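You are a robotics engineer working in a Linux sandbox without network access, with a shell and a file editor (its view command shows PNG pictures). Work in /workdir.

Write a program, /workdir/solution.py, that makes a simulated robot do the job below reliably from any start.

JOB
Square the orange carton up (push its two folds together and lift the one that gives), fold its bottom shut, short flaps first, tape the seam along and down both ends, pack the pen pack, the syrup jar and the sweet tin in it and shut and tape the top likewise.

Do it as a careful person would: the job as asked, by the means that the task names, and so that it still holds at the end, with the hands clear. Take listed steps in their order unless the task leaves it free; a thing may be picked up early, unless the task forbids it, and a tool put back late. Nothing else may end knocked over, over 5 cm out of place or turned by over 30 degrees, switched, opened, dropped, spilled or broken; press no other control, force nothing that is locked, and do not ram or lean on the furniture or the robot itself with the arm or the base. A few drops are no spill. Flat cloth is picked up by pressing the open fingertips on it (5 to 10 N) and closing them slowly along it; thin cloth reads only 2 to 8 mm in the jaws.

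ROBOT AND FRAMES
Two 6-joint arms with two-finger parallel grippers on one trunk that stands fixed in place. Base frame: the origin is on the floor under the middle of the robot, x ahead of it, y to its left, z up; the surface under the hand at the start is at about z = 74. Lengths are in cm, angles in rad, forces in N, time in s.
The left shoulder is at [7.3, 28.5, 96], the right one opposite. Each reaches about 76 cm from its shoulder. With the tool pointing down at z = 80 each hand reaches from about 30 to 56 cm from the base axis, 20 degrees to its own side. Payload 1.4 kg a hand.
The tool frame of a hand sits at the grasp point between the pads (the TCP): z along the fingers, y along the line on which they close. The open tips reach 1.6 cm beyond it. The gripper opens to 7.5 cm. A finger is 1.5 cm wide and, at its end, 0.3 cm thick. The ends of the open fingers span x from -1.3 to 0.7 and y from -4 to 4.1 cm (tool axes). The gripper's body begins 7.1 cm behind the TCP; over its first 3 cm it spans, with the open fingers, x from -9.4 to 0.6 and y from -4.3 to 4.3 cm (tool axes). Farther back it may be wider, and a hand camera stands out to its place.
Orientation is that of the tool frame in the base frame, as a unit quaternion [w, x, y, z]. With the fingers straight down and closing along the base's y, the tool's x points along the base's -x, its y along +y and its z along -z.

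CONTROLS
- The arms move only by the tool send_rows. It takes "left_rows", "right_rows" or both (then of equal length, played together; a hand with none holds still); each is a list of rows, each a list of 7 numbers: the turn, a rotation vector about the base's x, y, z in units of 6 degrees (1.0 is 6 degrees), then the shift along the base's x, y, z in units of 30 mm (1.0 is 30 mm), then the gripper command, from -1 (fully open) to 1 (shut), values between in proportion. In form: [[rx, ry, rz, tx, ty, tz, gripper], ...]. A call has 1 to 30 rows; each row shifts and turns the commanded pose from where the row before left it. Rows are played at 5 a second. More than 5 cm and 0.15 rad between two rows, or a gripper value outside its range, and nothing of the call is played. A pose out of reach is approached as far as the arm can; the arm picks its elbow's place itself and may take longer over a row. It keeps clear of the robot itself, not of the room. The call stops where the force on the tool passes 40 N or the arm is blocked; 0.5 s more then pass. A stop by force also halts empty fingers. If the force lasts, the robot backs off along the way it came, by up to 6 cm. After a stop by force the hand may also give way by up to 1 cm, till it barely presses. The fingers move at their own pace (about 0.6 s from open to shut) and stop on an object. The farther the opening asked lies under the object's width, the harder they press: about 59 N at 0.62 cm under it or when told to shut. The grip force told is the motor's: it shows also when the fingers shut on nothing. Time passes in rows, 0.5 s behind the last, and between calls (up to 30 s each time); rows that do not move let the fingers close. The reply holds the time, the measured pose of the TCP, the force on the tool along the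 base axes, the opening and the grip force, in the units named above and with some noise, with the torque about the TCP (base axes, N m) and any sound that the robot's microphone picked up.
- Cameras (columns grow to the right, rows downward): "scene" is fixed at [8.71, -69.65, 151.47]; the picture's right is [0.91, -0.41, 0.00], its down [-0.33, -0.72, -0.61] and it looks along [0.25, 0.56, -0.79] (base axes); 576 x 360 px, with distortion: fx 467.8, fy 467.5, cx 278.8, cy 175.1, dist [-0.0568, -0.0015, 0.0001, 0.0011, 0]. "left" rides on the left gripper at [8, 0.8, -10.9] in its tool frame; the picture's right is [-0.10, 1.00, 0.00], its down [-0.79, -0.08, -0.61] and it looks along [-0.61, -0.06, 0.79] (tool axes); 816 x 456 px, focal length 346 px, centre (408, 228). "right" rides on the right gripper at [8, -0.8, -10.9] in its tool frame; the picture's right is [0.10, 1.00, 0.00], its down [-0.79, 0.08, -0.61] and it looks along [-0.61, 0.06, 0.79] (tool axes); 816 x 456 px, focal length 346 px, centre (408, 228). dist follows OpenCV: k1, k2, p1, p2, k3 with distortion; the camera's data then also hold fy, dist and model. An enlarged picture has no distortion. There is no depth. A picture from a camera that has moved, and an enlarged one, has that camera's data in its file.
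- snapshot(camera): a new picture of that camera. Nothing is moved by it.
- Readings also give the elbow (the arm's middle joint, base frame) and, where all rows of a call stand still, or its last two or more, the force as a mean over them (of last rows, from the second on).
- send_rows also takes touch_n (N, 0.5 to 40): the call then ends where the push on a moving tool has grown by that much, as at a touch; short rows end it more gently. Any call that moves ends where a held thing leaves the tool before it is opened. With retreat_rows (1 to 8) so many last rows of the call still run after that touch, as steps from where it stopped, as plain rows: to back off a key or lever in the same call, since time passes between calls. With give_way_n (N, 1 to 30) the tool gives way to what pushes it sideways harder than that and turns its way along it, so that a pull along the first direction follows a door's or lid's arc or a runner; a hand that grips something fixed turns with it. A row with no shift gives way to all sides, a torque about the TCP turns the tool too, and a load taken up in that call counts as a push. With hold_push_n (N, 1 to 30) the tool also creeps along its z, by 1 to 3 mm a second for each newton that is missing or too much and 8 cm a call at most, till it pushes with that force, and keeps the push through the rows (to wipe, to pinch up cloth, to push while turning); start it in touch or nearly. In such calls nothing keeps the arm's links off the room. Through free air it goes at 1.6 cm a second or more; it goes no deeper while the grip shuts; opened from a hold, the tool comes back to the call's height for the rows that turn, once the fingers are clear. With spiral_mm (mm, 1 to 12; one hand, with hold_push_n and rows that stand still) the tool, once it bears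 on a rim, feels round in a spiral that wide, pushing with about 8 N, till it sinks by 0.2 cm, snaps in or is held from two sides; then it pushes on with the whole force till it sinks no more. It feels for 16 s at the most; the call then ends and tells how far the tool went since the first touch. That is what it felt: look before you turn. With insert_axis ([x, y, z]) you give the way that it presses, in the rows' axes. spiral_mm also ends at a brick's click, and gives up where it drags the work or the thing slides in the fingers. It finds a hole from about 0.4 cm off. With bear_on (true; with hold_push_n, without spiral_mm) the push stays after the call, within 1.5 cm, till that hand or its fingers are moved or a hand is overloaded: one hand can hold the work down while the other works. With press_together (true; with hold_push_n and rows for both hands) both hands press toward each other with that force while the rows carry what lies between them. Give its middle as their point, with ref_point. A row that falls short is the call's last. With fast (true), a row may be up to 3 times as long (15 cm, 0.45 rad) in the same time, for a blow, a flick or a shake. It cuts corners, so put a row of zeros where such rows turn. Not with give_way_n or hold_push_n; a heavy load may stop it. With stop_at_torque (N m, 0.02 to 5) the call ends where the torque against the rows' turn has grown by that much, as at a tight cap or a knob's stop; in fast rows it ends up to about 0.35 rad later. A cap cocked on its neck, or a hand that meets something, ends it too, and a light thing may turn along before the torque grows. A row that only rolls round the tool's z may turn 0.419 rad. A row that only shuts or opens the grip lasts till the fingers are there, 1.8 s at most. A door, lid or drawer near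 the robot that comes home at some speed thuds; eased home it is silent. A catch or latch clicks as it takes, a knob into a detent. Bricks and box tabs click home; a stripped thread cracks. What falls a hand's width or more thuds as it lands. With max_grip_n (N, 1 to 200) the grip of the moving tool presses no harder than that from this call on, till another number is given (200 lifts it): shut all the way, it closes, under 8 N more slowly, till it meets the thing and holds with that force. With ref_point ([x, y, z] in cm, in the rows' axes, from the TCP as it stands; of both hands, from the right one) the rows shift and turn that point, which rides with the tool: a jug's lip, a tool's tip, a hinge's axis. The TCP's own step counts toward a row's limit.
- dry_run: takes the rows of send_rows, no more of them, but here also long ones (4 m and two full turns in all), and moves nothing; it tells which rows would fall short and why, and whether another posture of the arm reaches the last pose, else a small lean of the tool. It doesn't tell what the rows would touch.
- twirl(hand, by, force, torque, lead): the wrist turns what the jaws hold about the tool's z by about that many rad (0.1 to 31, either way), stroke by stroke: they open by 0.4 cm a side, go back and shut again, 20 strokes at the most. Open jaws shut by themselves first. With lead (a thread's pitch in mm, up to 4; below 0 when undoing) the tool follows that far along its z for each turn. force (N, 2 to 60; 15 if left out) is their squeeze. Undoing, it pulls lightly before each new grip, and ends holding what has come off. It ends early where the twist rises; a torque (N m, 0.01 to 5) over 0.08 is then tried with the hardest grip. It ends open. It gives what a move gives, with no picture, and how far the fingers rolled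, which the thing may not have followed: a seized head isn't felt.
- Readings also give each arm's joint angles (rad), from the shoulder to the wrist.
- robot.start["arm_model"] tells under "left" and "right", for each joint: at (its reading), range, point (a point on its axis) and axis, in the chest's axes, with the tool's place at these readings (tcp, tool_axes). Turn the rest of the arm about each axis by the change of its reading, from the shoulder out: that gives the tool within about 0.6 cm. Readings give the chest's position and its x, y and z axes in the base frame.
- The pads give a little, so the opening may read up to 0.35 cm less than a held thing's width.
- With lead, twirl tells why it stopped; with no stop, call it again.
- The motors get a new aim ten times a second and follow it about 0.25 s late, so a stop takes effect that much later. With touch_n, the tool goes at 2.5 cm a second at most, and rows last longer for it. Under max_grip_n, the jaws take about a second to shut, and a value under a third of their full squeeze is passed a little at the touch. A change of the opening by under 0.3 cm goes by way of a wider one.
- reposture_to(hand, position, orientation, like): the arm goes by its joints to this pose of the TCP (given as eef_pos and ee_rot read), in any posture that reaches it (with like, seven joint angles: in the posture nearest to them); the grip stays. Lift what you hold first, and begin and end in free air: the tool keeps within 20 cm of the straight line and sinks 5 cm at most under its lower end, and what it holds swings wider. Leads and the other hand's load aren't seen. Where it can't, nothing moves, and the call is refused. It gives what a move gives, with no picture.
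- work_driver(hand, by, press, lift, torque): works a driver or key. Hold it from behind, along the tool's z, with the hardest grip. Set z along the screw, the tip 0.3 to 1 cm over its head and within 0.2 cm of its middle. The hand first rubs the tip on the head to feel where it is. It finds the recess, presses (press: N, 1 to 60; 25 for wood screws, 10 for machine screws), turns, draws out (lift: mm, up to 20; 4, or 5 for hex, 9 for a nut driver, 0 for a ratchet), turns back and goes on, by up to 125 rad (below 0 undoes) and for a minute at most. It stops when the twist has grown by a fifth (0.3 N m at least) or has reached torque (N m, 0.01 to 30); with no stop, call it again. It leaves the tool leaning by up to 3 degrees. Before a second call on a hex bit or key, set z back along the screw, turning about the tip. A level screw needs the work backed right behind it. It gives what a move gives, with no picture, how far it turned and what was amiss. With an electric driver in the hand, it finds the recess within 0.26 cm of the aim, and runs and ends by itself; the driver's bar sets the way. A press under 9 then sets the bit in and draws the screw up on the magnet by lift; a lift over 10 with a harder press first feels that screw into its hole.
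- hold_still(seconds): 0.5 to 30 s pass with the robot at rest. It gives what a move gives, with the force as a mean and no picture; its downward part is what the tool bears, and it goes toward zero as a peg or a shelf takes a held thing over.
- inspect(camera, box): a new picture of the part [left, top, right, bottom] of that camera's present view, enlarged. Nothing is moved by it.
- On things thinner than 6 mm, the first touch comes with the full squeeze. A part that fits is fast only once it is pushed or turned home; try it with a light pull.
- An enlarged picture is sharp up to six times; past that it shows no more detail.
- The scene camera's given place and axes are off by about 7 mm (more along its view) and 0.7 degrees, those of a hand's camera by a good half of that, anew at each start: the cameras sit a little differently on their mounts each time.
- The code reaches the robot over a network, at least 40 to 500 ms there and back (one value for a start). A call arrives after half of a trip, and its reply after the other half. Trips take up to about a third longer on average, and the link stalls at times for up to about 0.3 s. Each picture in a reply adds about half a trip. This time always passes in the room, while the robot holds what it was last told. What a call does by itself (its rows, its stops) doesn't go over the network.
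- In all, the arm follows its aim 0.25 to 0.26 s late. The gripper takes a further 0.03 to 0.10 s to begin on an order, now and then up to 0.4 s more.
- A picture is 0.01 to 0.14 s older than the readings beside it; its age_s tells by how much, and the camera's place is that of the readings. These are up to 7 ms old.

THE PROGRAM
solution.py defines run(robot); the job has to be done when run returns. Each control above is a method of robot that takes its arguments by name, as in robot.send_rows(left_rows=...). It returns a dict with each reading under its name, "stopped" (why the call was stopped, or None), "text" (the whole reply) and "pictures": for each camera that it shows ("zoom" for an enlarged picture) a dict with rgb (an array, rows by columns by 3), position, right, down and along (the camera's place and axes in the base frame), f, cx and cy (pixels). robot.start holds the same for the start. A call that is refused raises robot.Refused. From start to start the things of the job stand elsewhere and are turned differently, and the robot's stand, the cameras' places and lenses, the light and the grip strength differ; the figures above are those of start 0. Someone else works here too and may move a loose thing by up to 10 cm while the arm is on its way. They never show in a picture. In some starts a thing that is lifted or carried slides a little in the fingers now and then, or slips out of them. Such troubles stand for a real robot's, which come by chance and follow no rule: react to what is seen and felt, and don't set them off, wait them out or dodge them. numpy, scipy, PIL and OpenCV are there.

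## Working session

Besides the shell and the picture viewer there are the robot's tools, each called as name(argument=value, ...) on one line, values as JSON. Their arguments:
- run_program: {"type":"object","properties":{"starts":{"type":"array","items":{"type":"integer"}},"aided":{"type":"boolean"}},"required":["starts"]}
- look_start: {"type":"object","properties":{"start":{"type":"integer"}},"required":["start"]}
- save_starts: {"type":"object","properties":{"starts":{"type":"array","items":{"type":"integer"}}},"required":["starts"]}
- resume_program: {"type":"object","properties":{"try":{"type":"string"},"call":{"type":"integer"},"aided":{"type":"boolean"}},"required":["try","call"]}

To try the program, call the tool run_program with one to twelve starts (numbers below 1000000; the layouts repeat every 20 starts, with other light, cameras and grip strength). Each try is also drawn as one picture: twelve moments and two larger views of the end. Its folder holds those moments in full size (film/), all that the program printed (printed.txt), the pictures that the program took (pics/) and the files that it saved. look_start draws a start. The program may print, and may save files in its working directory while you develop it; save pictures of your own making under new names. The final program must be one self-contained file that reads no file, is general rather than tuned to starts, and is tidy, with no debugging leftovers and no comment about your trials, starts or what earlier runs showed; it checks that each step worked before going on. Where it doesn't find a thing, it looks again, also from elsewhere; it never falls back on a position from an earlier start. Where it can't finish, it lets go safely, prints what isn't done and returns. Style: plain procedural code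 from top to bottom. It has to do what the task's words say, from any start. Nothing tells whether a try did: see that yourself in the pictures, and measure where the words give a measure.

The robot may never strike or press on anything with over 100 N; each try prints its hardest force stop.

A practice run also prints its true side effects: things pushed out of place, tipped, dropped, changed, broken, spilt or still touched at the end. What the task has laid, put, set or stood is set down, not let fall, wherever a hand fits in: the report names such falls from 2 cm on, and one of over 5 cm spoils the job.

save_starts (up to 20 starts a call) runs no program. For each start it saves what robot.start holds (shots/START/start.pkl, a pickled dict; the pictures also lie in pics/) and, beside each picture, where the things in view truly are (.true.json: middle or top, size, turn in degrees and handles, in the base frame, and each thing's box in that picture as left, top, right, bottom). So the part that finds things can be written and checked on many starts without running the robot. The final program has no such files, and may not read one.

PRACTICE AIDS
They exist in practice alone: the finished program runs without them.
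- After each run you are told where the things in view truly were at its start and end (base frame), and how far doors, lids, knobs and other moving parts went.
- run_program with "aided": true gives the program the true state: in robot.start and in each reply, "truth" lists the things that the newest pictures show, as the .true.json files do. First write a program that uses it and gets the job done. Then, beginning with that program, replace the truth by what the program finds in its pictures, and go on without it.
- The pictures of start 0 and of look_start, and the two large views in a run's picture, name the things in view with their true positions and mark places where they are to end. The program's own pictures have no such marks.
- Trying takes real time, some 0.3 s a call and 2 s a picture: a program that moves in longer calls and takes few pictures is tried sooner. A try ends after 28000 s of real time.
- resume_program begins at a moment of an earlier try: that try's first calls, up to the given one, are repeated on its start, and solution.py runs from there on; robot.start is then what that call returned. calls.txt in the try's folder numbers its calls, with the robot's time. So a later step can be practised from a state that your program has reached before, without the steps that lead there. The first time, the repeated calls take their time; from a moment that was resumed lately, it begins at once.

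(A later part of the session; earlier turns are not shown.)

```bash
cd /workdir && cat src/2_see.py && cat dev/truth.py && cat mk && cat dev/harness.py
```

```text
# ---------------------------------------------------------------- seeing

def looking(target, way, dip, distance):
    """The pose in which the hand's camera sees the target between the open fingers, looking towards the heading way and down by dip."""
    axes = slant(way, 62 - dip, way)
    return target - (heading(way) * cos(dip) - Z * sin(dip)) * distance - axes @ vec(8, 0, -10.9), axes


# The two cameras see the work place from directions at right angles; the survey poses overlook the whole table.
WATCH = {"left": looking(WORK_PLACE + Z * 85, -32, 40, 42), "right": looking(WORK_PLACE + Z * 85, 58, 40, 42)}
SURVEYS = [{"left": looking(vec(46, 2, TABLE), -40, 47, 54), "right": looking(vec(44, -32, TABLE), 25, 47, 52)},
           {"left": looking(vec(42, 8, TABLE), 10, 55, 42), "right": looking(vec(42, -70, TABLE), -40, 47, 54)},
           {"left": looking(vec(34, 8, TABLE), 20, 55, 42), "right": looking(vec(38, -58, TABLE), -10, 55, 42)}]


def begin(robot):
    state.update(robot=robot, reply=robot.start, heard="", skew=0, adrift=set(), load={hand: np.zeros((0, 4)) for hand in HANDS})
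    state["pose"] = {hand: measured(hand) for hand in HANDS}
    state["gap"] = dict.fromkeys(HANDS, OPEN)
    state["scene"] = {key: value for key, value in robot.start["pictures"]["scene"].items() if key != "rgb"}
def _thing(name):
    t = DEV['truth'][name]; c = vec(*t['centre'][:2], 0)
    things[name] = (c + turn(Z, t['yaw']) @ vec(-5.5, -2, 0), t['yaw']) if name == GUN else (c, t['yaw'] if name == 'pen pack' else 0)
def _keep(kind, pic, **kw):
    DEV['looks'].append(dict(kind=kind, n=DEV['n'], pic={**pic, 'rgb': cv2.imencode('.png', pic['rgb'])[1]}, carton=dict(carton), things=dict(things), truth=dict(DEV['truth']), seen=set(DEV['seen']), pose={h: measured(h) for h in HANDS}, gap={h: opening(h) for h in HANDS}, **kw))
def look_closely(hand, name):
    _keep('close', call('snapshot', camera=hand)['pictures'][hand], hand=hand, name=name)
    if name in DEV['seen']: _thing(name)
    return name in DEV['seen']
def keep_view(hand, kind):
    _keep(kind, call('snapshot', camera=hand)['pictures'][hand], hand=hand); return DEV['seen']
def find(*names):
    names = set(names)
    for k, poses in enumerate(SURVEYS):
        hands = [h for h in HANDS if any((n == GUN) == (h == 'right') for n in names) or DEV['n'] < 9]
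        if not hands: break
        settle({h: poses[h] for h in hands})
        for h in hands:
            for n in keep_view(h, 'survey') & names:
                _thing(n); names.remove(n); print(n[:3], things[n][0][:2], things[n][1])
    if names: raise Trouble(f'not found {names}')
def locate_carton(*postures):
    settle(SURVEYS[0] if carton['posture'] == 'flat' else WATCH)
    DEV['fresh'] = keep_view('left', 'carton') | keep_view('right', 'carton')
    if 'flat' in postures: carton['posture'] = 'flat' if DEV['truth']['back wall']['now'] > 170 else 'tube'
    carton.update(truth_carton()); DEV['looks'][-1]['true'] = dict(carton); print(show(carton))
def rest(): settle(WATCH)
#!/usr/bin/env python3
# mk [rundir mark]: experiment() from stdin -> solution.py
import sys,glob,pickle,base64,ast,os
res=''
if len(sys.argv)>2:
    m=pickle.load(open(glob.glob('/workdir/runs/%s*/log.pkl'%sys.argv[1])[0],'rb'))['marks'][sys.argv[2]]
    res=base64.b64encode(m).decode();print('resume at call',pickle.loads(m)['n'])
fs=sorted(glob.glob('/workdir/src/*.py'))+['/workdir/dev/harness.py']+(['/workdir/dev/truth.py'] if os.environ.get('TRUTH','1')=='1' else [])
s=''.join(open(f).read() for f in fs)+'\nRESUME=%r\n'%res+sys.stdin.read()
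ast.parse(s);open('/workdir/solution.py','w').write(s)

# ================================================================ development harness
import time, base64, pickle, builtins, traceback
np.set_printoptions(precision=1, suppress=True, linewidth=200)
DEV = {'n': 0, 'truth': {}, 'seen': set(), 'log': [], 'looks': [], 'marks': {}}
def print(*a):
    open('log.txt', 'a').write('%d ' % DEV['n'] + ' '.join(str(np.round(x, 2)) if isinstance(x, float) else str(x) for x in a) + '\n')
def _note(r):
    if r.get('truth'):
        DEV['seen'] = set()
        for t in r['truth']:
            n = t['name'].replace('orange carton ', '').replace('red ', ''); DEV['truth'][n] = t; DEV['seen'].add(n)
_call = call
def call(control, **a):
    DEV['n'] += 1
    r = _call(control, **a); _note(r)
    DEV['log'].append({'n': DEV['n'], 'control': control, 'by': [f.name for f in traceback.extract_stack()[-7:-1]], **{k: v for k, v in r.items() if k not in ('pictures', 'text')}})
    odd = {k: v for k, v in r.items() if v and not k.startswith(('left_', 'right_', 'time', 'chest', 'text', 'pictures', 'truth', 'stops so', 'left joints', 'right joints')) and not (k == 'heard' and set(v.split(', ')) <= {'rip'})}
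    if odd: print('  !', DEV['log'][-1]['by'][-4:], str(odd)[:230])
    return r
def truth_carton():
    T = DEV['truth']; p = carton['posture']; a = vec(*T['orange carton']['centre']); yaw = T['orange carton']['yaw']; out = {}
    P = lambda n: vec(*T[n]['centre'])
    if p == 'flat':
        return {'centre': (a + heading(yaw) * 7.5) * (1, 1, 0), 'seam': wrap(yaw + 90), **({'wall': T['left wall']['now'], 'tilt': T['orange carton'].get('tilt', 0), 'base': str(P('right wall'))} if DEV.get('film') else {})}
    c = (a + P('back wall')) / 2 if {'orange carton', 'back wall'} <= DEV['fresh'] else (P('left wall') + P('right wall')) / 2
    if p in ('tube', 'on end'):
        seam = wrap(yaw + 90, 180)
        if p == 'on end': c = c - heading(seam) * 3.5
    else:
        seam = wrap(yaw, 180); k = ' bottom flap' if p == 'inverted' else ' top flap'
        out = {w: T[n + k]['now'] for w, n in zip(('left', 'right', 'far', 'near'), ('front', 'back') + (('left', 'right') if p == 'inverted' else ('right', 'left')))}
    return {'centre': c * (1, 1, 0), 'seam': seam, 'shear': T['back wall']['now'] - 90, **out}
def show(c): return f"{c.get('posture', '')[:3]} {c['centre'][:2]} " + ' '.join(f"{k[:2]}{round(float(c[k]))}" for k in ('seam', 'shear', 'wall', 'tilt', *WALLS) if k in c and round(float(c[k])))
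def mark(name):
    DEV['marks'][name] = pickle.dumps({'state': {k: v for k, v in state.items() if k not in ('robot', 'reply')}, 'carton': carton, 'things': things, 'n': DEV['n'], 'truth': DEV['truth'],
        'reply': {k: v for k, v in state['reply'].items() if k.startswith(('left_', 'right_'))}})
    print('==', name, '%ds' % state['reply'].get('time_s', 0), time.strftime('%T'))
def run(robot):
    try:
        if RESUME:
            d = pickle.loads(base64.b64decode(RESUME)); state.update(d['state'], robot=robot, reply=d['reply']); carton.update(d['carton']); things.update(d['things']); DEV.update(n=d['n'], truth=d['truth'])
        else:
            _note(robot.start); begin(robot)
        experiment()
    except Exception as e:
        print('EXC', repr(e), [f'{f.name}:{f.lineno}' for f in traceback.extract_tb(e.__traceback__)][1:])
    finally:
        pickle.dump({k: DEV[k] for k in ('log', 'looks', 'marks')}, open('log.pkl', 'wb'))
_move = move
def peek(tag='', size=42, cam=None):
    c = state['scene']; p = carton['centre'] + Z * 88; q = np.array([c['right'], c['down'], c['along']]) @ (p - c['position']); u, v = q[:2] / q[2] * c['f'] + [c['cx'], c['cy']]; w = min(180, size * c['f'] / q[2] / 2)
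    u = np.clip(u, w * 1.6, 576 - w * 1.6); v = np.clip(v, w, 360 - w)
    call('inspect', camera='scene', box=[int(u - w * 1.6), int(v - w), int(u + w * 1.6), int(v + w)]); DEV['fresh'] = DEV['seen']
    print(tag, show(truth_carton()), *[f"{h[0]} {(fingertip(h) - spot(0, 0, RIM.get(carton['posture'], 74))) @ turn(Z, carton['seam'])} F{vec(*state['reply'][h + '_ft_force']) @ turn(Z, carton['seam'])}" for h in HANDS])
    if cam: call('snapshot', camera=cam)
def move(*steps, gaps=None, **k):
    if not DEV.get('film') or traceback.extract_stack()[-2].name == 'travel': return _move(*steps, gaps=gaps, **k)
    for i, s in enumerate(steps):
        _move(s, gaps={h: np.broadcast_to(g, len(steps))[i] for h, g in (gaps or {}).items()}, **k); peek(cam=DEV.get('cam'))
def steps(a=0, b=99):
    for k, (what, f) in list(enumerate(STAGES))[a:b + 1]:
        mark(str(k)); f()
    mark('end')
```

```bash
cd /workdir && sed -n 1,340p src/3_job.py
```

```text
# ---------------------------------------------------------------- picking things up

def outline(name, place, yaw):
    """Balls that cover a loose thing lying at a place."""
    if name == GUN:
        balls = [(x, 0, 0, 2) for x in (-8, -4, 0)] + [(*GUN_ROLL, 6), (16, -2, 0, 3), (*GUN_ROLLER, 3)]
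        return placed(np.array(balls, float), (place + Z * GUN_LEVEL, turn(Z, yaw)))
    length, width, height = GOODS[name]
    balls = [(x * (length - width) / 2, 0, height - 2, width / 2 + 0.3) for x in (-1, 0, 1)]
    return placed(np.array(balls), (place + Z * TABLE, turn(Z, yaw)))


def neighbours(name):
    return np.vstack([np.zeros((0, 4))] + [outline(other, *things[other]) for other in things if other != name])


def grip_pose(name, place, yaw, lean, roll=0):
    """The pose that grips a thing on the table across the heading yaw, leant forwards by lean and sideways by roll."""
    axes = turn(heading(yaw), roll) @ slant(yaw, lean, yaw)
    if name == GUN:
        return place + Z * GUN_LEVEL, axes
    height = max(GOODS[name][2] - 1.4, 1.3) + 1.2 * abs(sin(roll))
    return place + Z * (TABLE + height) - axes[:, 2] * 1.0, axes


def grip_merit(hand, name, pose):
    """Above 0 if the hand can come down to this pose and clears the robot and the other things; more is better, up to 1."""
    reach = min(leeway(hand, pose), leeway(hand, shifted(pose, Z * 7))) * 6
    if reach < 0:
        return reach - 3
    balls = hand_balls(pose, OPEN)
    return min(1, reach, ball_gaps(balls, neighbours(name)).min() + 0.3, 2 * box_gaps(balls, vec(0, 0, 82), vec(15, 45, 10)).min() - 4.6)


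def grip_yaws(hand, name, place, yaw):
    """The headings across which a thing can be gripped."""
    if name in (GUN, "pen pack"):
        return [yaw, yaw + 180]
    return bearing(place - shoulder(hand)) + vec(*sorted(range(-100, 101, 10), key=abs))


def best_grip(hand, name, place, yaw, lean, roll=0):
    """The merit and the heading of the best grip at this lean."""
    merits = [(grip_merit(hand, name, grip_pose(name, place, way, lean, roll)), way) for way in grip_yaws(hand, name, place, yaw)]
    return max(merits, key=lambda pair: pair[0])


def take(hand, name, choose):
    """Grips a thing where it is seen from close by; choose(place, yaw) gives the pose that grips it."""
    for _ in range(5):
        pose = choose(*things[name])
        travel({hand: shifted(pose, Z * (6 if name == GUN else 4.5))}, gaps={hand: OPEN})
        place, yaw = things[name]
        if not look_closely(hand, name):
            find(name)
        elif np.linalg.norm(things[name][0] - place) < 1.2 and abs(wrap(things[name][1] - yaw, 180)) < 12:
            break
    else:
        raise Trouble(f"the {name} is not where it was seen")
    swivel = turn(Z, wrap(things[name][1] - yaw, 180))
    pose = things[name][0] + swivel @ (pose[0] - place), swivel @ pose[1]
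    move({hand: shifted(pose, Z * 3.5)}, {hand: shifted(pose, Z * 1.5)}, pace=1.5)
    lag = np.clip(state["pose"][hand][0] - measured(hand)[0], -0.6, 0.6)
    move({hand: shifted(pose, lag)}, pace=1)
    set_fingers(hand, 0, 200 if name == GUN else 30)
    print("grip", name, opening(hand))
    if not 1.7 < opening(hand) < (2.8 if name == GUN else 6):
        raise Trouble(f"the fingers missed the {name}")
    if name == GUN:
        state.setdefault("gun home", things[GUN])
    balls, state["origin"] = outline(name, *things[name]), (name, pose)
    state["load"][hand] = np.c_[(balls[:, :3] - pose[0]) @ pose[1], balls[:, 3]]
    return pose


def let_go(hand, gap=OPEN):
    set_fingers(hand, gap)
    state["load"][hand] = np.zeros((0, 4))


def carrying(hand, name, pose):
    """A step to a pose that allows for the weight of the gun, if that is what the hand holds."""
    if name != GUN:
        return {hand: pose}
    return {hand: loaded(hand, pose, (Z * GUN_WEIGHT, placed(state["load"][hand], pose)[2:5, :3].mean(axis=0)))}


def lower(hand, name, pose):
    """Sets a held thing down on the table, lets it go and lifts the hand."""
    travel(carrying(hand, name, shifted(pose, Z * 6)))
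    move(carrying(hand, name, shifted(pose, Z)), {hand: shifted(pose, Z * -0.5)}, pace=1)
    let_go(hand)
    move({hand: shifted(pose, Z * 7)})


def shift_grip(hand, name, place, yaw, goal):
    """The merit of the best way to move a thing to goal, and the poses in which it is picked up and set down."""
    best = (-99, None, None)
    for roll, lean in itertools.product((0, 6, -6, 12, -12), sorted(range(-42, 50, 7), key=abs)):
        ease = 1 - abs(lean) / 150 - abs(roll) / 20
        if ease <= best[0]:
            continue
        if name == GUN:
            ways = [(yaw + flip, goal[1] + flip) for flip in (0, 180)]
        else:
            ways = [(best_grip(hand, name, place, yaw, lean, roll)[1], best_grip(hand, name, *goal, lean)[1])]
        for here, there in ways:
            poses = grip_pose(name, place, here, lean, roll), grip_pose(name, goal[0], there, lean)
            merit = min(grip_merit(hand, name, pose) for pose in poses)
            best = max(best, (min(merit, merit * ease), *poses), key=lambda choice: choice[0])
    return best


def shift(hand, name, goal):
    """Picks a thing up and sets it down at goal, a (place, yaw)."""
    poses = []

    def choose(place, yaw):
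        poses[:] = shift_grip(hand, name, place, yaw, goal)[1:]
        return poses[0]

    pose = take(hand, name, choose)
    move(carrying(hand, name, pose), carrying(hand, name, shifted(pose, Z * 6)))
    lower(hand, name, poses[1])
    things[name] = goal


def drag(touches, start, end, height):
    """Slides a flat thing over the table under the fingertips, from one (place, yaw) to another.

    touches gives for each hand how far to the left of the thing's middle it presses, and its axes.
    """
    def point(share, offset):
        place, yaw = (a + (b - a) * share for a, b in zip(start, end))
        return place + heading(yaw + 90) * offset + Z * (TABLE + height)

    def step(share, rise, press, pull=0):
        return {hand: pushing(hand, point(share, offset) + Z * rise, axes, unit(point(1, offset) - point(0, offset) + Y * 1e-3) * pull - Z * press)[hand]
                for hand, (offset, axes) in touches.items()}

    travel(step(0, 5, 0), gaps=dict.fromkeys(touches, 1.5))
    move(step(0, 0, 0), step(0, 0, 5), pace=1)
    move(*[step(share, 0, 5, 2.5) for share in np.linspace(0, 1, 9)], step(1, 0, 3), step(1, 0, 0), step(1, 5, 0), pace=1.2)


# ---------------------------------------------------------------- making room

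# For each good: how far the hand leans when it packs it, and where it goes along and across the carton.
PACKING = {"sweet tin": (40, 6.6, 3.6), "pen pack": (8.5, 1.5, -3.8), "syrup jar": (6, 0.8, 3.4)}


def parking_merit(name, place, yaw):
    """Above 0 if a good that lies here is clear of the work and of the others, and can be picked up for packing."""
    balls = outline(name, place, yaw)
    return min((box_gaps(balls, WORK_PLACE + Z * TABLE, vec(11, 8, 9), turn(Z, WORK_SEAM)).min() - 3.5) / 2,
               (box_gaps(balls, vec(37, -10, TABLE), vec(17, 18, 9)).min() - 3) / 2,
               (box_gaps(balls, vec(39, 10, TABLE), vec(6, 4, 9)).min() - 1) / 2,
               (ball_gaps(balls, neighbours(name)).min() - 0.5) / 2,
               best_grip("left", name, place, yaw, PACKING[name][0])[0])


def parking_place(name):
    """The best free (place, yaw) on the left of the work, and its merit."""
    limit = max([20.5] + [things[good][0][1] for good in GOODS])
    yaws = (0, -30, -60) if name == "pen pack" else (0,)
    goals = [(vec(x, y, 0), yaw) for x in np.arange(27.5 + GOODS[name][0] / 2, 59, 2) for y in np.arange(limit, 12, -2) for yaw in yaws]
    merits = [parking_merit(name, *goal) - 0.005 * abs(goal[0][0] - 31 - PACKING[name][0] * 1.1) for goal in goals]
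    return goals[np.argmax(merits)], max(merits)


def pull_closer(name, goal):
    """Drags a good that cannot be gripped where it lies some way towards where it can."""
    place, yaw = things[name]

    def merit(shift):
        room = min(ball_gaps(outline(name, place + shift * share, yaw), neighbours(name)).min() for share in (0.5, 1))
        return min(shift_grip("left", name, place + shift, yaw, goal)[0], 0.5) + 2 * min(room, 0) - np.linalg.norm(shift) / 100

    end = place + max((heading(way) * distance for way in range(0, 181, 30) for distance in (7, 13)), key=merit)
    way = bearing(place - shoulder("left"))
    axes = max((slant(way, lean, way) for lean in range(10, 51, 10)), key=lambda axes: min(leeway("left", tip_at(place + Z * TABLE, axes)), 0.3))
    drag({"left": (0, axes)}, (place, yaw), (end, yaw), GOODS[name][2])
    find(*GOODS)


def park_next_good():
    """Moves one of the goods that are in the way: the one for which that is easiest."""
    choices = []
    for name in GOODS:
        if parking_merit(name, *things[name]) < 0:
            goal, merit = parking_place(name)
            choices.append((min(merit, shift_grip("left", name, *things[name], goal)[0], 0.3), name, goal))
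    _, name, goal = max(choices, key=lambda choice: choice[0])
    if shift_grip("left", name, *things[name], goal)[0] < -1.5:
        pull_closer(name, goal)
    else:
        shift("left", name, goal)


def goods_parked():
    return all(parking_merit(name, *things[name]) >= 0 for name in GOODS)


def flat_in_place():
    return np.linalg.norm(carton["centre"] - FLAT_PLACE) < 2.5 and abs(carton["seam"]) < 7


def place_flat():
    """Slides the flat carton towards its place: with both hands, which can also turn it, once it is in reach of both."""
    start = (carton["centre"], carton["seam"])
    if leeway("left", tip_at(spot(0, 11, TABLE), slant(-60, 30, 0))) > 0.2:
        drag({"left": (11, slant(-60, 30, 0)), "right": (-11, slant(60, 20, 0))}, start, (FLAT_PLACE, 0), 1.2)
    else:
        drag({"right": (0, slant(30, 10, 0))}, start, (FLAT_PLACE, carton["seam"]), 1.2)
    locate_carton()


# ---------------------------------------------------------------- squaring and turning the carton

def spot(along, across, height):
    """A point given from the middle of the carton: along its seam, to the left of it, and over the floor."""
    return carton["centre"] + turn(Z, carton["seam"]) @ vec(along, across, height)


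def tool(way, lean, yaw):
    """slant() with its headings given from the carton's seam."""
    return slant(carton["seam"] + way, lean, carton["seam"] + yaw)


def square_up():
    """Pushes the left fold against the right hand, lifts it as it gives, and bends the walls over so that they spring back square."""
    across, table = heading(carton["seam"] + 90), dict.fromkeys(HANDS, TABLE)

    def stop(force, rise=0, slide=0, lean=40):
        weight = 3 + 0.4 * force if rise == 0 else 0
        return pushing("right", spot(0, slide - 19, table["right"] + rise), tool(90, lean, 0), across * 0.6 * force - Z * weight)

    def poke(out, height, force=0, weight=0):
        return pushing("left", spot(0, 18 + out, height), tool(-90, 40, 0), across * -force - Z * weight)

    def span():
        return np.linalg.norm(fingertip("left") - fingertip("right"))

    travel({**stop(0, 4), **poke(2, TABLE + 4)}, gaps={"left": 0, "right": 0.75})
    move({**stop(0, 1), **poke(2, TABLE + 1)}, {**stop(0, -1.7), **poke(2, TABLE - 1.7)}, pace=1)
    table = {hand: fingertip(hand)[2] + 0.1 for hand in HANDS}
    height = table["left"] + 0.2
    for out in (2, 1.5, 1, 0.5, 0):
        move({**stop(0), **poke(out, height)}, pace=1)
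        height += 0.8 * (table["left"] + 0.08 - fingertip("left")[2])
    move({**stop(0), **poke(-0.7, height)}, {**stop(2), **poke(-0.9, height, 2)}, pace=0.5)
    # The folds give only if they are pushed at the height of their hinges, which is where a fingertip that rests on the table meets them.
    out = (fingertip("left") - carton["centre"]) @ across - 18
    for back in (0, 0.4, 0.8, 1.2):
        move({**stop(0), **poke(out + back, table["left"], 0, 5)}, pace=0.5)
        print("down", back, fingertip("left")[2] - table["left"], span())
        if fingertip("left")[2] < table["left"] + 0.08:
            break
    out = (fingertip("left") - carton["centre"]) @ across - 18
    move(*[{**stop(force), **poke(out, table["left"], force, weight)} for force, weight in ((3, 2), (6, 1))], pace=0.5)
    hinge, width = (fingertip("left") - carton["centre"]) @ across - 21, span()
    print("pushed", fingertip("left")[2] - table["left"], span())
    if width < 35.5:
        raise Trouble("a fingertip rode over the carton's fold")

    def fold(angle, force, slide=0, radius=21):
        point = spot(0, slide + hinge + radius * cos(angle), TABLE + 0.6 + radius * sin(angle))
        return pushing("left", point, tool(-90 + angle / 8, 40 + angle / 20, 0), unit(spot(0, slide - 19, TABLE) - point) * force)

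    for most in (15, 20, 25):
        move(*[{**stop(force), **fold(angle, force)} for angle, force in ((10, 7), (10, 11), (10, most), (10, most), (20, 14), (30, 10))], pace=0.6)
        print("lifted", most, width - span(), fingertip("left")[2] - table["left"])
        if span() < width - 0.7:
            break
    else:
        move(*[{**stop(force), **fold(angle, force)} for angle, force in ((10, 6), (0, 3), (0, 0))], pace=0.6)
        raise Trouble("the folds did not give")
    if span() < 33.5:
        raise Trouble("the fold slipped off the fingertips")
    move(*[{**stop(force), **fold(angle, force)} for angle, force in ((45, 8), (60, 6), (75, 4))], {**stop(2, 2.2), **fold(75, 3)}, pace=0.8)
    move({**stop(3, 2.2, 14, 50), **fold(75, 3, 14)}, {**stop(3, 2.2, 13.6, 55), **fold(90, 4, 14)}, {**stop(2, 2.2, 13, 55), **fold(110, 4, 14)}, pace=1)
    move(stop(0, 5, 6, 50), stop(0, 12, 0, 45))
    move(*[fold(angle, 3, 14) for angle in [122] + [137] * 15 + [125, 110, 95]], fold(80, 0, 14), fold(70, 0, 14, 24), pace=1)
    carton.update(posture="tube", centre=spot(0, hinge + 9, 0))
    locate_carton("flat", "tube")


def clamp(middle, seam, shear, roll, spread, force):
    """A step that presses the long walls between the edges of the pads: the open right hand steers, the shut left hand turns along."""
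    across, aim = heading(seam + 90), max(seam, -15)
    reach = heading(seam + 90 - shear) * 7.6 + across * spread
    axes = {"left": turn(heading(aim + 90), roll / 2 - 24) @ slant(aim - 90, 58, aim - 90),
            "right": turn(Z, state["skew"]) @ turn(across, roll) @ slant(seam + 90, 58, seam + 90)}
    return {hand: loaded(hand, (middle + reach * side - axes[hand] @ vec(-0.5, 0, TIP), axes[hand]), (unit(reach) * -side * force, middle + reach * side))
            for hand, side in SIDE.items()}


def carry(posture):
    """Lifts the carton between both hands and stands it square at the work place, with a quarter turn if its posture is to change."""
    half = {"tube": 10.85, "inverted": 13.1, "on end": 10.85, "upright": 9.5}
    turning = posture != carton["posture"]
    before = 9.5 if posture == "on end" else half[carton["posture"]]
    start, seam, shear = carton["centre"], carton["seam"], carton["shear"] * (not turning)

    def hold(share, rise, spread=0, force=6):
        angle = 90 * share * turning
        middle = start + (WORK_PLACE - start) * share + Z * (TABLE + rise + before * cos(angle) + half[posture] * sin(angle))
        return clamp(middle, seam + (WORK_SEAM - seam) * share, shear * (1 - share), angle - 32 * turning, spread, force)

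    travel(hold(0, 0, 4.3, 0), gaps={"left": 0, "right": 6.5})
    move(hold(0, 0, 0.3, 0), hold(0, 0), pace=1)
    print("clamp", np.linalg.norm(fingertip("left") - fingertip("right")))
    if abs(np.linalg.norm(fingertip("left") - fingertip("right")) - 15.5) > 1.7:
        raise Trouble("the hands did not close on the carton")
    move(*[hold(share, 2.5) for share in np.linspace(0, 1, 11 if turning else 5)], pace=1.2)
    print("held", np.linalg.norm(fingertip("left") - fingertip("right")))
    move(hold(1, -0.4), hold(1, -0.4, 0.3, 0), hold(1, 0, 4.3, 0), pace=0.8)
    candidates = {carton["posture"], posture}
    carton.update(posture=posture, centre=WORK_PLACE, seam=WORK_SEAM, shear=0)
    if turning:
        carton.update(dict.fromkeys(WALLS, 0))
    locate_carton(*candidates)
    if not turning:
        state["skew"] = np.clip(state["skew"] + 0.7 * (WORK_SEAM - carton["seam"]), -8, 8)


def in_place():
    return np.linalg.norm(carton["centre"] - WORK_PLACE) < 2.5 and abs(carton["seam"] - WORK_SEAM) < 8 and abs(carton["shear"] - 1) < 7


# ---------------------------------------------------------------- folding the flaps

# For each flap: the hand that folds it, and that hand's attitudes, as tool() takes them, while the flap stands and once it lies.
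FOLDING = {"near": ("left", vec(-50, 24, -90), vec(-65, 22, -90)), "far": ("right", vec(82, 50, 78), vec(88, 29, 88)),
           "left": ("left", vec(-55, 48, 10), vec(-55, 48, 10)), "right": ("right", vec(90, 42, 90), vec(90, 42, 90))}
# For each flap: where the other hand steadies the carton meanwhile (along, across, over the rim), from where it comes, and its attitude.
STEADYING = {"near": (vec(10.6, 0, 4.6), vec(0, 0, 5.5), (90, 48, 90)), "far": (vec(-6, 8.4, 4.5), vec(0, 0, 5.5), (-15, 32, 0)),
             "left": (vec(0, -8.2, -1.8), vec(0, -3.5, 0), (90, 42, 90)), "right": (vec(0, 8.2, -1.8), vec(0, 3.5, 0), (-55, 48, 10))}
SHORT_FLAPS = ("near", "far")
```

```bash
cd /workdir && sed -n 341,662p src/3_job.py
```

```text
def flap_point(wall, angle, radius):
    """A point on the middle line of a flap that is folded in by an angle, and the way in which it folds on."""
    way, distance, drop = WALLS[wall]
    out = heading(carton["seam"] + way)
    return spot(0, 0, RIM[carton["posture"]] + drop + radius * cos(angle)) + out * (distance - radius * sin(angle)), -out * cos(angle) - Z * sin(angle)


def on_flap(wall, angle, radius, force=0):
    """A step that puts the fingers on the outside of a flap. Fingers that lean along the far flap meet its edge beside their tips."""
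    hand, standing, lying = FOLDING[wall]
    point, inward = flap_point(wall, angle, radius)
    share = np.clip(angle / 50, 0, 1)
    aside = heading(carton["seam"] + 90) * (2.5 - 2 * share) * (wall == "far")
    axes = tool(*standing + (lying - standing) * share)
    return {hand: loaded(hand, tip_at(point + aside + axes[:, 1] * OPEN / 2 * (wall == "near"), axes), (inward * force, point))}


def steadying(wall, push=0, twist=0, away=0):
    """A step in which the other hand bears the push on a flap: it grips a standing flap, or leans on the wall opposite."""
    hand = other(FOLDING[wall][0])
    place, approach, attitude = STEADYING[wall]
    point = spot(*place + approach * away + Z * RIM[carton["posture"]])
    hinge, inward = flap_point(wall, 0, 0)
    return {hand: loaded(hand, tip_at(point, turn(Z, twist) @ tool(*attitude)), (inward * -push, hinge if wall in SHORT_FLAPS else point))}


def fold_flap(wall):
    """Folds a flap flat, from where it springs half way back. The push follows the flap, and grows only while the flap lags.

    A short flap binds between the long ones unless the carton is square, so the carton is worked to and fro when it does.
    """
    hand = FOLDING[wall][0]
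    hinge, inward = flap_point(wall, 0, 0)
    move(on_flap(wall, -35, 6.3), {**steadying(wall), **on_flap(wall, -8, 5)})
    angle, radius, force, twist = -8, 5, 1, 0
    for _ in range(26):
        move({**steadying(wall, force * cos(angle), twist), **on_flap(wall, angle + 11, radius, force)}, pace=1)
        tip = fingertip(hand) - hinge - inward * OPEN / 2 * (wall == "near")
        gain = bearing((tip[2], tip @ inward)) - angle
        angle, radius = angle + gain, np.clip(radius + 0.6 * (5 - np.hypot(tip[2], tip @ inward)), 3.5, 6.2)
        force = np.clip(force + 0.2 * (11 - gain), 0, 10)
        twist = -np.copysign(min(abs(twist) + 3, 9), twist) if wall in SHORT_FLAPS and gain < 4 and angle > 30 else twist / 2
        DEV.setdefault("fold", []).append(f"{angle:.0f}/{force:.0f}" + "t" * int(abs(twist) > 2))
        if angle > 78 + 4 * (wall in SHORT_FLAPS):
            break
    print("folded", *DEV.pop("fold"))
    move({**steadying(wall), **on_flap(wall, angle / 2, 5.5)}, on_flap(wall, angle / 2 - 22, 6), on_flap(wall, angle / 2 - 22, 10.5))
    if angle < 70:
        raise Trouble(f"the {wall} flap stuck")
    carton[wall] = 48


def crease(wall):
    """Pinches a short flap against the inside of its wall, so that it springs back no farther than flat."""
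    hand = FOLDING[wall][0]
    end, side = (1 if wall == "far" else -1), SIDE[hand]
    along, across = heading(carton["seam"]), heading(carton["seam"] + 90)
    hinge = spot(10.6 * end, 2 * side, RIM[carton["posture"]] - 0.35)

    def inner_finger(inward, rise, force=0, gap=OPEN):
        lean = 1.6 * max(rise - 1, 0)
        axes = turn(across, -10 if wall == "far" else 3 - lean) @ tool(-90 * side, 22 + lean, -90 * side)
        point = hinge - along * end * inward + Z * rise
        return {hand: loaded(hand, tip_at(point + axes[:, 1] * side * end * gap / 2, axes), (Z * -force, point))}

    travel(inner_finger(3.5, 9.5), gaps={hand: OPEN})
    move(*[inner_finger(*at) for at in ((3.5, 5.5), (3.8, 3.3, 1), (4.5, 1.8, 4), (4.7, 0, 5), (4.4, -2, 5), (4, -3.2, 5))], pace=1)
    gaps = list(np.linspace(OPEN, 0.6, 12)) + [0.6] * 4
    try:
        move(*[inner_finger(min(gap - 0.3, 4), -3.2, 3, gap) for gap in gaps], gaps={hand: gaps}, max_grip_n=25)
    except Trouble as trouble:
        if "left the tool" not in str(trouble):
            raise
        move(*[inner_finger(0.3, -3.2, 3, 0.6)] * 6, gaps={hand: 0.6})
    pinched = opening(hand)
    print("pinched", pinched, state["reply"][hand + "_gripper_force"])
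    gaps = np.linspace(1, OPEN, 7)
    move(*[inner_finger(min(gap - 0.3, 3.8), -2.7, 1, gap) for gap in gaps], gaps={hand: gaps}, max_grip_n=200)
    move(inner_finger(4.5, 0), inner_finger(4.5, 3), inner_finger(4, 9.5))
    if not 0.65 < pinched < 2.6:
        raise Trouble(f"the fingers did not pinch the {wall} flap")
    carton[wall] = 90


def shut_flap(wall):
    hand = FOLDING[wall][0]
    helper = other(hand)
    travel({**steadying(wall, away=1), **on_flap(wall, -19, 11)}, gaps={hand: OPEN * (wall in ("right", "near")), helper: OPEN * (wall != "right")})
    if wall in SHORT_FLAPS:
        move(steadying(wall))
        set_fingers(helper, 0, 45)
        print("hold", opening(helper))
    fold_flap(wall)
    if wall in SHORT_FLAPS:
        crease(wall)
        move(*[steadying(wall, twist=twist) for twist in (5, -5, 0)], pace=1)
        set_fingers(helper, OPEN)
    move(steadying(wall, away=1))
    locate_carton()


# ---------------------------------------------------------------- taping

# Where the gun is laid so that the right hand can grip it either way round.
GUN_STAND = (vec(35, -50, 0), 50)
GUN_GRIP = turn(Y, -15) @ down(180)


def taping_grip(place, yaw):
    return place + Z * GUN_LEVEL, turn(Z, yaw) @ GUN_GRIP


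def roller(along, rise, tilt, push=0, press=0):
    """A step that holds the gun's roller over the seam, its handle tilted towards the robot; it pushes along the seam and presses down."""
    axes = turn(Z, carton["seam"]) @ turn(Y, -tilt) @ np.column_stack([-Z, X, -Y])
    point = spot(along, 0, RIM[carton["posture"]] + 0.45 + rise)
    grip = point - axes @ state["roller"]
    force = heading(carton["seam"]) * push - Z * press
    return {"right": loaded("right", (grip, axes @ GUN_GRIP), (Z * GUN_WEIGHT, grip + axes @ GUN_MASS), (force, point))}


def roller_now():
    """Where the readings put the roller: along the seam, across it and over the carton's top."""
    position, axes = measured("right")
    return (position + axes @ GUN_GRIP.T @ state["roller"] - spot(0, 0, RIM[carton["posture"]] + 0.45)) @ turn(Z, carton["seam"])


def hold_long_flaps():
    top = RIM[carton["posture"]]
    profile = ((7, 0, 7.5), (5, 0, 7.5), (4, 2, 7.5), (3.5, 5, 6.8), (3, 8, 6.2), (2, 10, 5.5), (1, 12, 5), (0.3, 14, 5), (0.3, 18, 5))
    travel({"left": tip_at(spot(-5, 0, top + 9.5), tool(0, 36, 0))}, gaps={"left": OPEN})
    move(*[pushing("left", spot(-5, 0, top + rise), tool(0, 30, 0), Z * -force) for rise, force, _ in profile],
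         gaps={"left": [gap for _, _, gap in profile]})
    if abs(fingertip("left")[2] - top - 0.4) > 1.2:
        raise Trouble("the long flaps do not lie flat")


def tape():
    """Holds the long flaps shut and rolls one strip up the far wall, along the seam and down the near wall."""
    top = RIM[carton["posture"]] + 0.45
    pose = take("right", GUN, taping_grip)
    state["roller"] = GUN_ROLLER.copy()
    hold_long_flaps()
    move(carrying("right", GUN, pose), carrying("right", GUN, shifted(pose, Z * 10)))
    travel(roller(15, 5, 8))
    move(roller(13, 2, 8)); keep_view("left", "roller")
    state["heard"] = ""
    move(roller(14, 0, 8), roller(14, -5.5, 8), roller(11.85, -5.5, 8), roller(11.85, -5.5, 8, -6.5), pace=1)
    print("far wall", roller_now())
    move(roller(11.85, -0.9, 8, -6.5), pace=0.6)
    move(roller(11.85, -0.7, 8, -1), roller(11.85, 2.7, 8), roller(9, 2.7, 8), roller(9, 1.2, 8), roller(9, 1.2, 8, 0, 7), pace=1)
    print("top", roller_now(), state["heard"].count("rip")); keep_view("left", "roller")
    move(roller(6, 1.2, 8, -0.5, 7), pace=0.6)
    move(*[{"left": tip_at(spot(along, across, top + rise), tool(0, 30, 0))} for along, across, rise in ((-5, 0, 0), (-5.5, 1, 2), (-7, 8, 2.5))])
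    move(*[pushing("left", spot(1, across, top + rise), tool(-60, 50, 15), Z * -force) for across, rise, force in ((8, 3, 0), (5.7, 1.5, 0), (5.7, 0, 0), (5.7, 0, 18))],
         gaps={"left": 0})
    move(roller(0, 1.2, 10, -0.5, 7), roller(-9.3, 1.2, 20, -0.5, 7), pace=0.8)
    print("top end", roller_now(), state["heard"].count("rip"))
    move(roller(-9.3, 1.2, 20, 0, 3), roller(-9.3, 1.2, 48, 0, 2), roller(-10, 2.2, 48), roller(-12.8, 2, 48), roller(-13, -1.5, 48), pace=1.5)
    move(roller(-11.85, -1.5, 48, 2), roller(-11.85, -1.5, 48, 6), pace=1)
    print("near", roller_now(), state["heard"].count("rip"))
    move(roller(-11.85, -6.3, 48, 6), pace=0.6)
    print("near end", roller_now(), state["heard"].count("rip"))
    move(roller(-11.85, -6.3, 48), roller(-14.5, -6, 35), roller(-17, -5, 15), roller(-17, 8, 12))
    print("off", state["heard"].count("rip"))
    state["taped"] = state["heard"].count("rip") >= 10
    move({"left": tip_at(spot(1, 5.7, top), tool(-60, 50, 15))}, {"left": tip_at(spot(1, 11, top + 4), tool(-60, 50, 15))})
    travel({"left": (vec(32, 27, 102), slant(0, 25, 0))})
    lower("right", GUN, taping_grip(*GUN_STAND))
    things[GUN] = GUN_STAND
    carton.update(left=90, right=90)
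    locate_carton()


# ---------------------------------------------------------------- packing

def pack(name):
    lean, along, across = PACKING[name]
    pose = take("left", name, lambda place, yaw: grip_pose(name, place, best_grip("left", name, place, yaw, lean)[1], lean))
    move({"left": shifted(pose, Z * 7)})

    def inside(rise, along=along, lean=lean, across=0):
        return {"left": shifted(grip_pose(name, spot(along, across, 0), carton["seam"], lean, 2 * across), Z * (0.7 + rise))}

    # The hand with its camera is nearly as long as the carton: the good goes in first, then the hand moves forward to let the camera in.
    way_in = [inside(22, along / 2 + 1, 28), inside(14.5, along / 2 + 1, 16 + lean / 3), inside(13.5, along + 0.5, 12 + lean / 2),
              inside(10.5, along + 0.7), inside(6), inside(3.5, across=across)]
    travel(way_in[0])
    move(*way_in[1:], pace=1.5)
    move(inside(-0.5, across=across), pace=0.8)
    let_go("left", GOODS[name][1] + 1)
    move(*way_in[::-1])
    del things[name]


# ---------------------------------------------------------------- the job

def back_off():
    """Sets down what the hands hold and draws them back from whatever they touch."""
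    for hand in HANDS:
        if len(state["load"][hand]) and opening(hand) > 1.7:
            continue
        position, axes = measured(hand)
        let_go(hand, max(opening(hand), 3))
        for away in (Z * 3 - axes[:, 2] * 4, Z * 3, axes[:, 2] * -3):
            if position[2] < 102 and leeway(hand, (position + away, axes)) > 0:
                move({hand: (position + away, axes)})
                break
    for hand in HANDS:
        if len(state["load"][hand]):
            lower(hand, *state["origin"])


def attempt(what, step, done, look, tries=4):
    """Repeats a step until done() holds; after trouble the hands back off and look() finds things anew."""
    for _ in range(tries):
        if done():
            return
        try:
            step()
        except Trouble as trouble:
            print(f"Trying again to {what}: {trouble}.")
            back_off()
            look()
    if not done():
        raise Defeat(f"several tries to {what} failed")


def put_in_place():
    attempt("stand the carton at the work place", lambda: carry(carton["posture"]), in_place, locate_carton)


def make_room():
    attempt("move the goods aside", park_next_good, goods_parked, lambda: find(*GOODS), tries=9)


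def erect():
    def square():
        attempt("slide the flat carton into place", place_flat, flat_in_place, locate_carton, tries=5)
        square_up()

    locate_carton()
    attempt("square the carton up", square, lambda: carton["posture"] == "tube", lambda: locate_carton("flat", "tube"))


def turn_to(posture):
    before = carton["posture"]
    attempt("turn the carton", lambda: carry(posture), lambda: carton["posture"] == posture, lambda: locate_carton(before, posture))


def fold_flaps():
    def step():
        put_in_place()
        shut_flap(wall)

    for wall in FOLDING:
        attempt(f"fold the {wall} flap", step, lambda: carton[wall] > (80 if wall in SHORT_FLAPS else 30), locate_carton)


def gun_at(place, yaw):
    return np.linalg.norm(things[GUN][0] - place) < 2.5 and abs(wrap(things[GUN][1] - yaw)) < 10


def lay_gun(goal):
    def step():
        direct = shift_grip("right", GUN, *things[GUN], goal)[0] > 0
        shift("right", GUN, goal if direct else GUN_STAND)
        look_closely("right", GUN)

    attempt("move the tape gun", step, lambda: gun_at(*goal), lambda: find(GUN))


def tape_seam():
    def step():
        put_in_place()
        lay_gun(GUN_STAND)
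        tape()

    def look():
        find(GUN)
        locate_carton()

    state["taped"] = False
    attempt("tape the seam", step, lambda: state["taped"], look)


def pack_goods():
    def step():
        if parking_merit(name, *things[name]) < -0.5:
            shift("left", name, parking_place(name)[0])
        put_in_place()
        pack(name)
        locate_carton()

    def look():
        find(name)
        locate_carton()

    for name in PACKING:
        attempt(f"pack the {name}", step, lambda: name not in things, look)


def survey():
    carton["posture"] = "flat"
    find(*GOODS, GUN)


STAGES = (("find the things", survey),
          ("move the goods aside", make_room),
          ("square the carton up", erect),
          ("stand it bottom up", lambda: turn_to("inverted")),
          ("fold its bottom shut", fold_flaps),
          ("tape its bottom", tape_seam),
          ("tip it on end", lambda: turn_to("on end")),
          ("stand it upright", lambda: turn_to("upright")),
          ("pack the goods", pack_goods),
          ("fold its top shut", fold_flaps),
          ("tape its top", tape_seam),
          ("put the tape gun back", lambda: lay_gun(state["gun home"])))
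```

```bash
cd /workdir && cat dev/fit0.py dev/vt.py dev/looks.py dev/ed.py; cat lg; cat sheet; cat py
```

```text
# The robot's own open fingers in the left camera's picture.
FINGERS = np.array([(135, 370), (312, 175), (325, 175), (338, 215), (338, 345), (505, 345), (484, 185), (500, 160), (545, 205), (655, 295),
                    (715, 370), (715, 456), (135, 456)])


def ramp(value, low, high):
    return np.clip((value - low) / (high - low), 0, 1)


def colour_map(rgb, colour):
    """How well each pixel has a colour, from 0 to 1."""
    hue, saturation, value = cv2.split(cv2.cvtColor(cv2.GaussianBlur(rgb.astype(np.float32), (0, 0), 0.8), cv2.COLOR_RGB2HSV))
    if colour == "black":
        around = cv2.morphologyEx(value, cv2.MORPH_CLOSE, np.ones((161, 161)))
        return ramp(value / (around + 1), 0.62, 0.35) * ramp(saturation, 0.55, 0.4)
    middle, width, pale = {"orange": (26, 14, 0.48), "red": (358, 11, 0.3), "green": (115, 35, 0.25)}[colour]
    return ramp(np.abs(wrap(hue - middle)), width + 4, width - 2) * ramp(saturation, pale - 0.12, pale + 0.12)


def make_view(hand, picture, pose):
    hidden = np.zeros(picture["rgb"].shape[:2], np.uint8)
    cv2.fillPoly(hidden, [FINGERS], 1)
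    hidden = cv2.dilate(hidden, np.ones((17, 17)))[:, ::SIDE[hand]]
    return {**picture, "hand": hand, "pose": pose, "free": hidden == 0}


def camera(view, error):
    """The true place and axes of a view's camera, if its hand is turned about the TCP (degrees) and shifted by error, in the tool's axes."""
    position, axes = view["pose"]
    twist = rotmat(axes @ np.radians(error[:3]))
    return position + axes @ error[3:] + twist @ (view["position"] - position), twist @ np.column_stack([view["right"], view["down"], view["along"]])


def project(view, error, points):
    place, axes = camera(view, error)
    local = (points - place) @ axes
    return local[..., :2] / np.maximum(local[..., 2:], 1) * view["f"] + (view["cx"], view["cy"])


def ground(view, error, pixel, height):
    """The point at this height that a pixel shows."""
    place, axes = camera(view, error)
    ray = axes @ vec(pixel[0] - view["cx"], pixel[1] - view["cy"], view["f"])
    return place + ray * (height - place[2]) / min(ray[2], -1)


def slab(middle, *sides):
    """The corners of a box with these three edges."""
    return middle + (np.array(list(itertools.product((-0.5, 0.5), repeat=3)))) @ np.array(sides)


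def drum(x, y, radius, bottom, top):
    return np.array([vec(x, y, z) + heading(way) * radius for way in range(0, 360, 20) for z in (bottom, top)])


def carton_parts(posture, shear, flaps):
    """The carton's panels, from its middle on the table and with its seam along x."""
    if posture == "flat":
        return [slab(Z * 0.6, X * 26.2, Y * 36.6 - Z * 0.5, Z * 0.8)]
    standing = posture in RIM
    sides = (X * 10.68, heading(90 - shear) * 7.68) if standing else (turn(X, shear) @ Z * 10.68, Y * 7.68)
    axis, parts = Z if standing else -X, []
    middle = {"inverted": Z * 13.1, "upright": Z * 5.9, "tube": sides[0] * Z + Z * 0.2, "on end": vec(3.5, 0, 10.9)}[posture]
    for wall, (reach, span) in zip(("far", "near", "left", "right"), ((sides[0], sides[1]), (-sides[0], sides[1]), (sides[1], sides[0]), (-sides[1], sides[0]))):
        out = unit(reach - unit(span) * (reach @ unit(span)))
        half = 5.55 + WALLS[wall][2]
        parts.append(slab(middle + reach, span * 2, axis * half * 2, out * 0.35))
        for end, angle in ((1, flaps[wall] * standing), (-1, 90 * (posture in ("on end", "upright")))):
            way = axis * end * cos(angle) - out * sin(angle)
            parts.append(slab(middle + reach + axis * end * half + way * 3.78, span * 2 - unit(span) * 0.7, way * 7.55, np.cross(way, unit(span)) * 0.35))
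    return parts


def silhouette(view, outlines):
    mask = np.zeros(view["free"].shape, np.uint8)
    for corners in outlines:
        cv2.fillConvexPoly(mask, cv2.convexHull(np.int32(corners * 16)), 1, shift=4)
    return mask


def pixels(image, points):
    points = np.float32(points)
    return cv2.remap(np.float32(image), points[..., 0], points[..., 1], cv2.INTER_LINEAR)


def edge_misses(view, colour, corners, sizes, reach):
    """Points on the outline of a projected model, as weights of its corners; their normals; and how far out the colour ends at each."""
    starts = np.cumsum([0] + sizes)
    mask = cv2.morphologyEx(silhouette(view, np.split(corners, starts[1:-1])), cv2.MORPH_CLOSE, np.ones((5, 5)))
    weights, normals = [], []
    for first, last in zip(starts, starts[1:]):
        hull = first + cv2.convexHull(np.float32(corners[first:last]), returnPoints=False)[:, 0]
        for a, b in zip(hull, np.roll(hull, -1)):
            side = corners[b] - corners[a]
            count = min(int(np.linalg.norm(side) / 6 + 0.6), 60)
            for share in (np.arange(count) + 0.5) / max(count, 1):
                weights.append(np.bincount([a, b], [1 - share, share], len(corners)))
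                normals.append(unit(vec(side[1], -side[0])))
    weights, normals = np.array(weights).reshape(-1, len(corners)), np.array(normals).reshape(-1, 2)
    if not len(weights):
        return weights, normals, np.zeros(0)
    offsets = np.arange(-reach - 4, reach + 5)
    lines = (weights @ corners)[:, None] + normals[:, None] * offsets[None, :, None]
    profile, free = pixels(colour, lines), pixels(view["free"], lines) > 0.99
    keep = (pixels(mask, lines)[:, reach + 6] < 0.5) & free[:, reach + 2] & free[:, reach + 6]
    steps = cv2.filter2D(profile, -1, np.float32([[1, 1, 2, 2, 0, -2, -2, -1, -1]]) / 6) * cv2.erode(np.uint8(free), np.ones((1, 7)))
    best = np.argmax(steps * (1 - 0.5 * np.abs(offsets) / reach), axis=1)
    near = np.maximum(steps, 0) ** 3 * (np.abs(offsets - offsets[best][:, None]) <= 2)
    misses = np.where(steps[np.arange(len(best)), best] > 0.25, near @ offsets / (near.sum(axis=1) + 1e-9), 999)
    return weights[keep], normals[keep], misses[keep]


def fit(views, colour, shape, guess, spread, errors, error_spread, reaches=(40, 40, 25, 25, 15, 10, 6, 4)):
    def corners(values):
        return np.vstack(shape(*values[3:])) @ turn(Z, values[2]).T + vec(*values[:2], TABLE)

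    size, sizes = len(guess), [len(part) for part in shape(*guess[3:])]
    prior, spreads = np.concatenate([guess, *errors]), np.concatenate([spread] + [error_spread] * len(views))
    values = prior.copy()
    for view in views:
        if colour not in view:
            view[colour] = colour_map(view["rgb"], colour)
    for reach in reaches:
        nudged = [values] + list(values + np.eye(len(values)) * 0.01)
        points = [corners(v[:size]) for v in nudged[:size + 1]]
        points += points[:1] * (len(values) - size)
        rows, wanted, shares = [np.diag(1 / spreads)], [(prior - values) / spreads], []
        for k, view in enumerate(views):
            drawn = np.array([project(view, v[size + 6 * k:][:6], p) for v, p in zip(nudged, points)])
            weights, normals, misses = edge_misses(view, view[colour], drawn[0], sizes, reach)
            slopes = np.einsum("psk,sk->sp", weights @ ((drawn[1:] - drawn[0]) * 100), normals)
            trust = 1 / (1 + (misses * 2.5 / reach) ** 2) / (1.5 + reach / 5) * (misses < 999)
            rows.append(slopes * trust[:, None])
            wanted.append(misses * trust)
            shares.append((np.abs(misses) < 2.5).sum() / (len(misses) + 3))
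            view["drawn"] = weights @ drawn[0], misses
        values = values + np.linalg.lstsq(np.vstack(rows), np.concatenate(wanted), rcond=None)[0]
    return min(shares), values[:size], values[size:].reshape(-1, 6)
import sys,os,time;sys.path.insert(0,'/workdir')
exec(open('/workdir/src/1_arm.py').read())
exec(open('/workdir/dev/fit0.py').read())
from looks import *
np.set_printoptions(precision=1,suppress=True,linewidth=200)
def V(l): return make_view(l['hand'],{**{k:np.array(v) for k,v in l['pic'].items()},'rgb':img(l)},l['pose'][l['hand']])
def draw(v):
    im=v['rgb'].copy()
    for p,m in zip(*v.get('drawn',((),()))): cv2.circle(im,tuple(np.int32(p.round()).tolist()),2,(0,255,0) if abs(m)<2.5 else (0,0,255),-1)
    return im
def pairs(run):
    L=load(run)['looks'];return [(L[i-1],l) for i,l in enumerate(L) if 'true' in l]
import pickle,cv2,numpy as np,glob,sys
def load(run): return pickle.load(open(sorted(glob.glob(f'/workdir/runs/{run}*/log.pkl'))[0],'rb'))
def img(l): return cv2.imdecode(l['pic']['rgb'],1)
def grid(ims,cols,sc=1,name='a'):
    ims=[cv2.resize(np.ascontiguousarray(i[:,:,::-1]),None,fx=sc,fy=sc,interpolation=cv2.INTER_AREA) for i in ims]
    ims+=[ims[0]*0]*(-len(ims)%cols)
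    cv2.imwrite(f'/workdir/v/{name}.png',np.vstack([np.hstack(ims[i:i+cols]) for i in range(0,len(ims),cols)]))
class F:
    def __init__(s,p): s.p='/workdir/'+p; s.s=open(s.p).read()
    def rep(s,a,b):
        assert s.s.count(a)==1,(s.s.count(a),a); s.s=s.s.replace(a,b); s.w()
    def cut(s,a,b,new):
        i=s.s.index(a);j=s.s.index(b,i) if b else len(s.s);s.s=s.s[:i]+new+s.s[j:]; s.w()
    def w(s): open(s.p,'w').write(s.s)
arm,see,job,truth,harness=F('src/1_arm.py'),F('src/2_see.py'),F('src/3_job.py'),F('dev/truth.py'),F('dev/harness.py')
#!/bin/bash
cd /workdir; n=${1:-$(ls runs | sort -n | tail -1 | cut -d_ -f1)}
for d in runs/${n}*; do echo "#### $d"; cat $d/log.txt | grep -Ev "${2:-^$}" | sed "s/'move', //g; s/, 'play'//; s/'//g; s/  */ /g; s/\[ /[/g" | tr '\n' '|' | sed 's/|\([0-9]* ==\)/\n\1/g'; echo; tail -n 4 $d/printed.txt; done; date
#!/usr/bin/env python3
import sys,glob,os
from PIL import Image,ImageDraw
# sheet [run-prefix|-] [cols] [from] [to] [scale] [filter] ; filter 'film' = film frames
a=sys.argv[1:]+[None]*6
d=sorted(glob.glob('/workdir/runs/*'))
d=d[-1] if a[0] in(None,'-') else [x for x in d if os.path.basename(x).startswith(a[0])][0]
cols=int(a[1] or 3);fs=sorted(glob.glob(d+'/film/*')) if a[5]=='film' else [f for f in sorted(glob.glob(d+'/pics/*.png')) if not os.path.basename(f).startswith('000') and (a[5] or '') in os.path.basename(f)]
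fs=fs[int(a[2] or 0):int(a[3] or 999)];sc=float(a[4] or 1);w,h=int(576*sc),int((360 if a[5] in('film','zoom','scene') else 322)*sc)
W=Image.new('RGB',(w*cols,h*((len(fs)+cols-1)//cols)))
for k,f in enumerate(fs):
    i=Image.open(f).convert('RGB');i=i.resize((w,int(i.height*w/i.width)),Image.LANCZOS);ImageDraw.Draw(i).text((3,3),os.path.basename(f)[:-4],fill=(0,255,255));W.paste(i,(k%cols*w,k//cols*h))
W.save('/workdir/v/a.png');print(d,len(fs))
#!/bin/bash
PYTHONPATH=/workdir/dev:$PYTHONPATH OMP_NUM_THREADS=1 exec python3 "$@"
```

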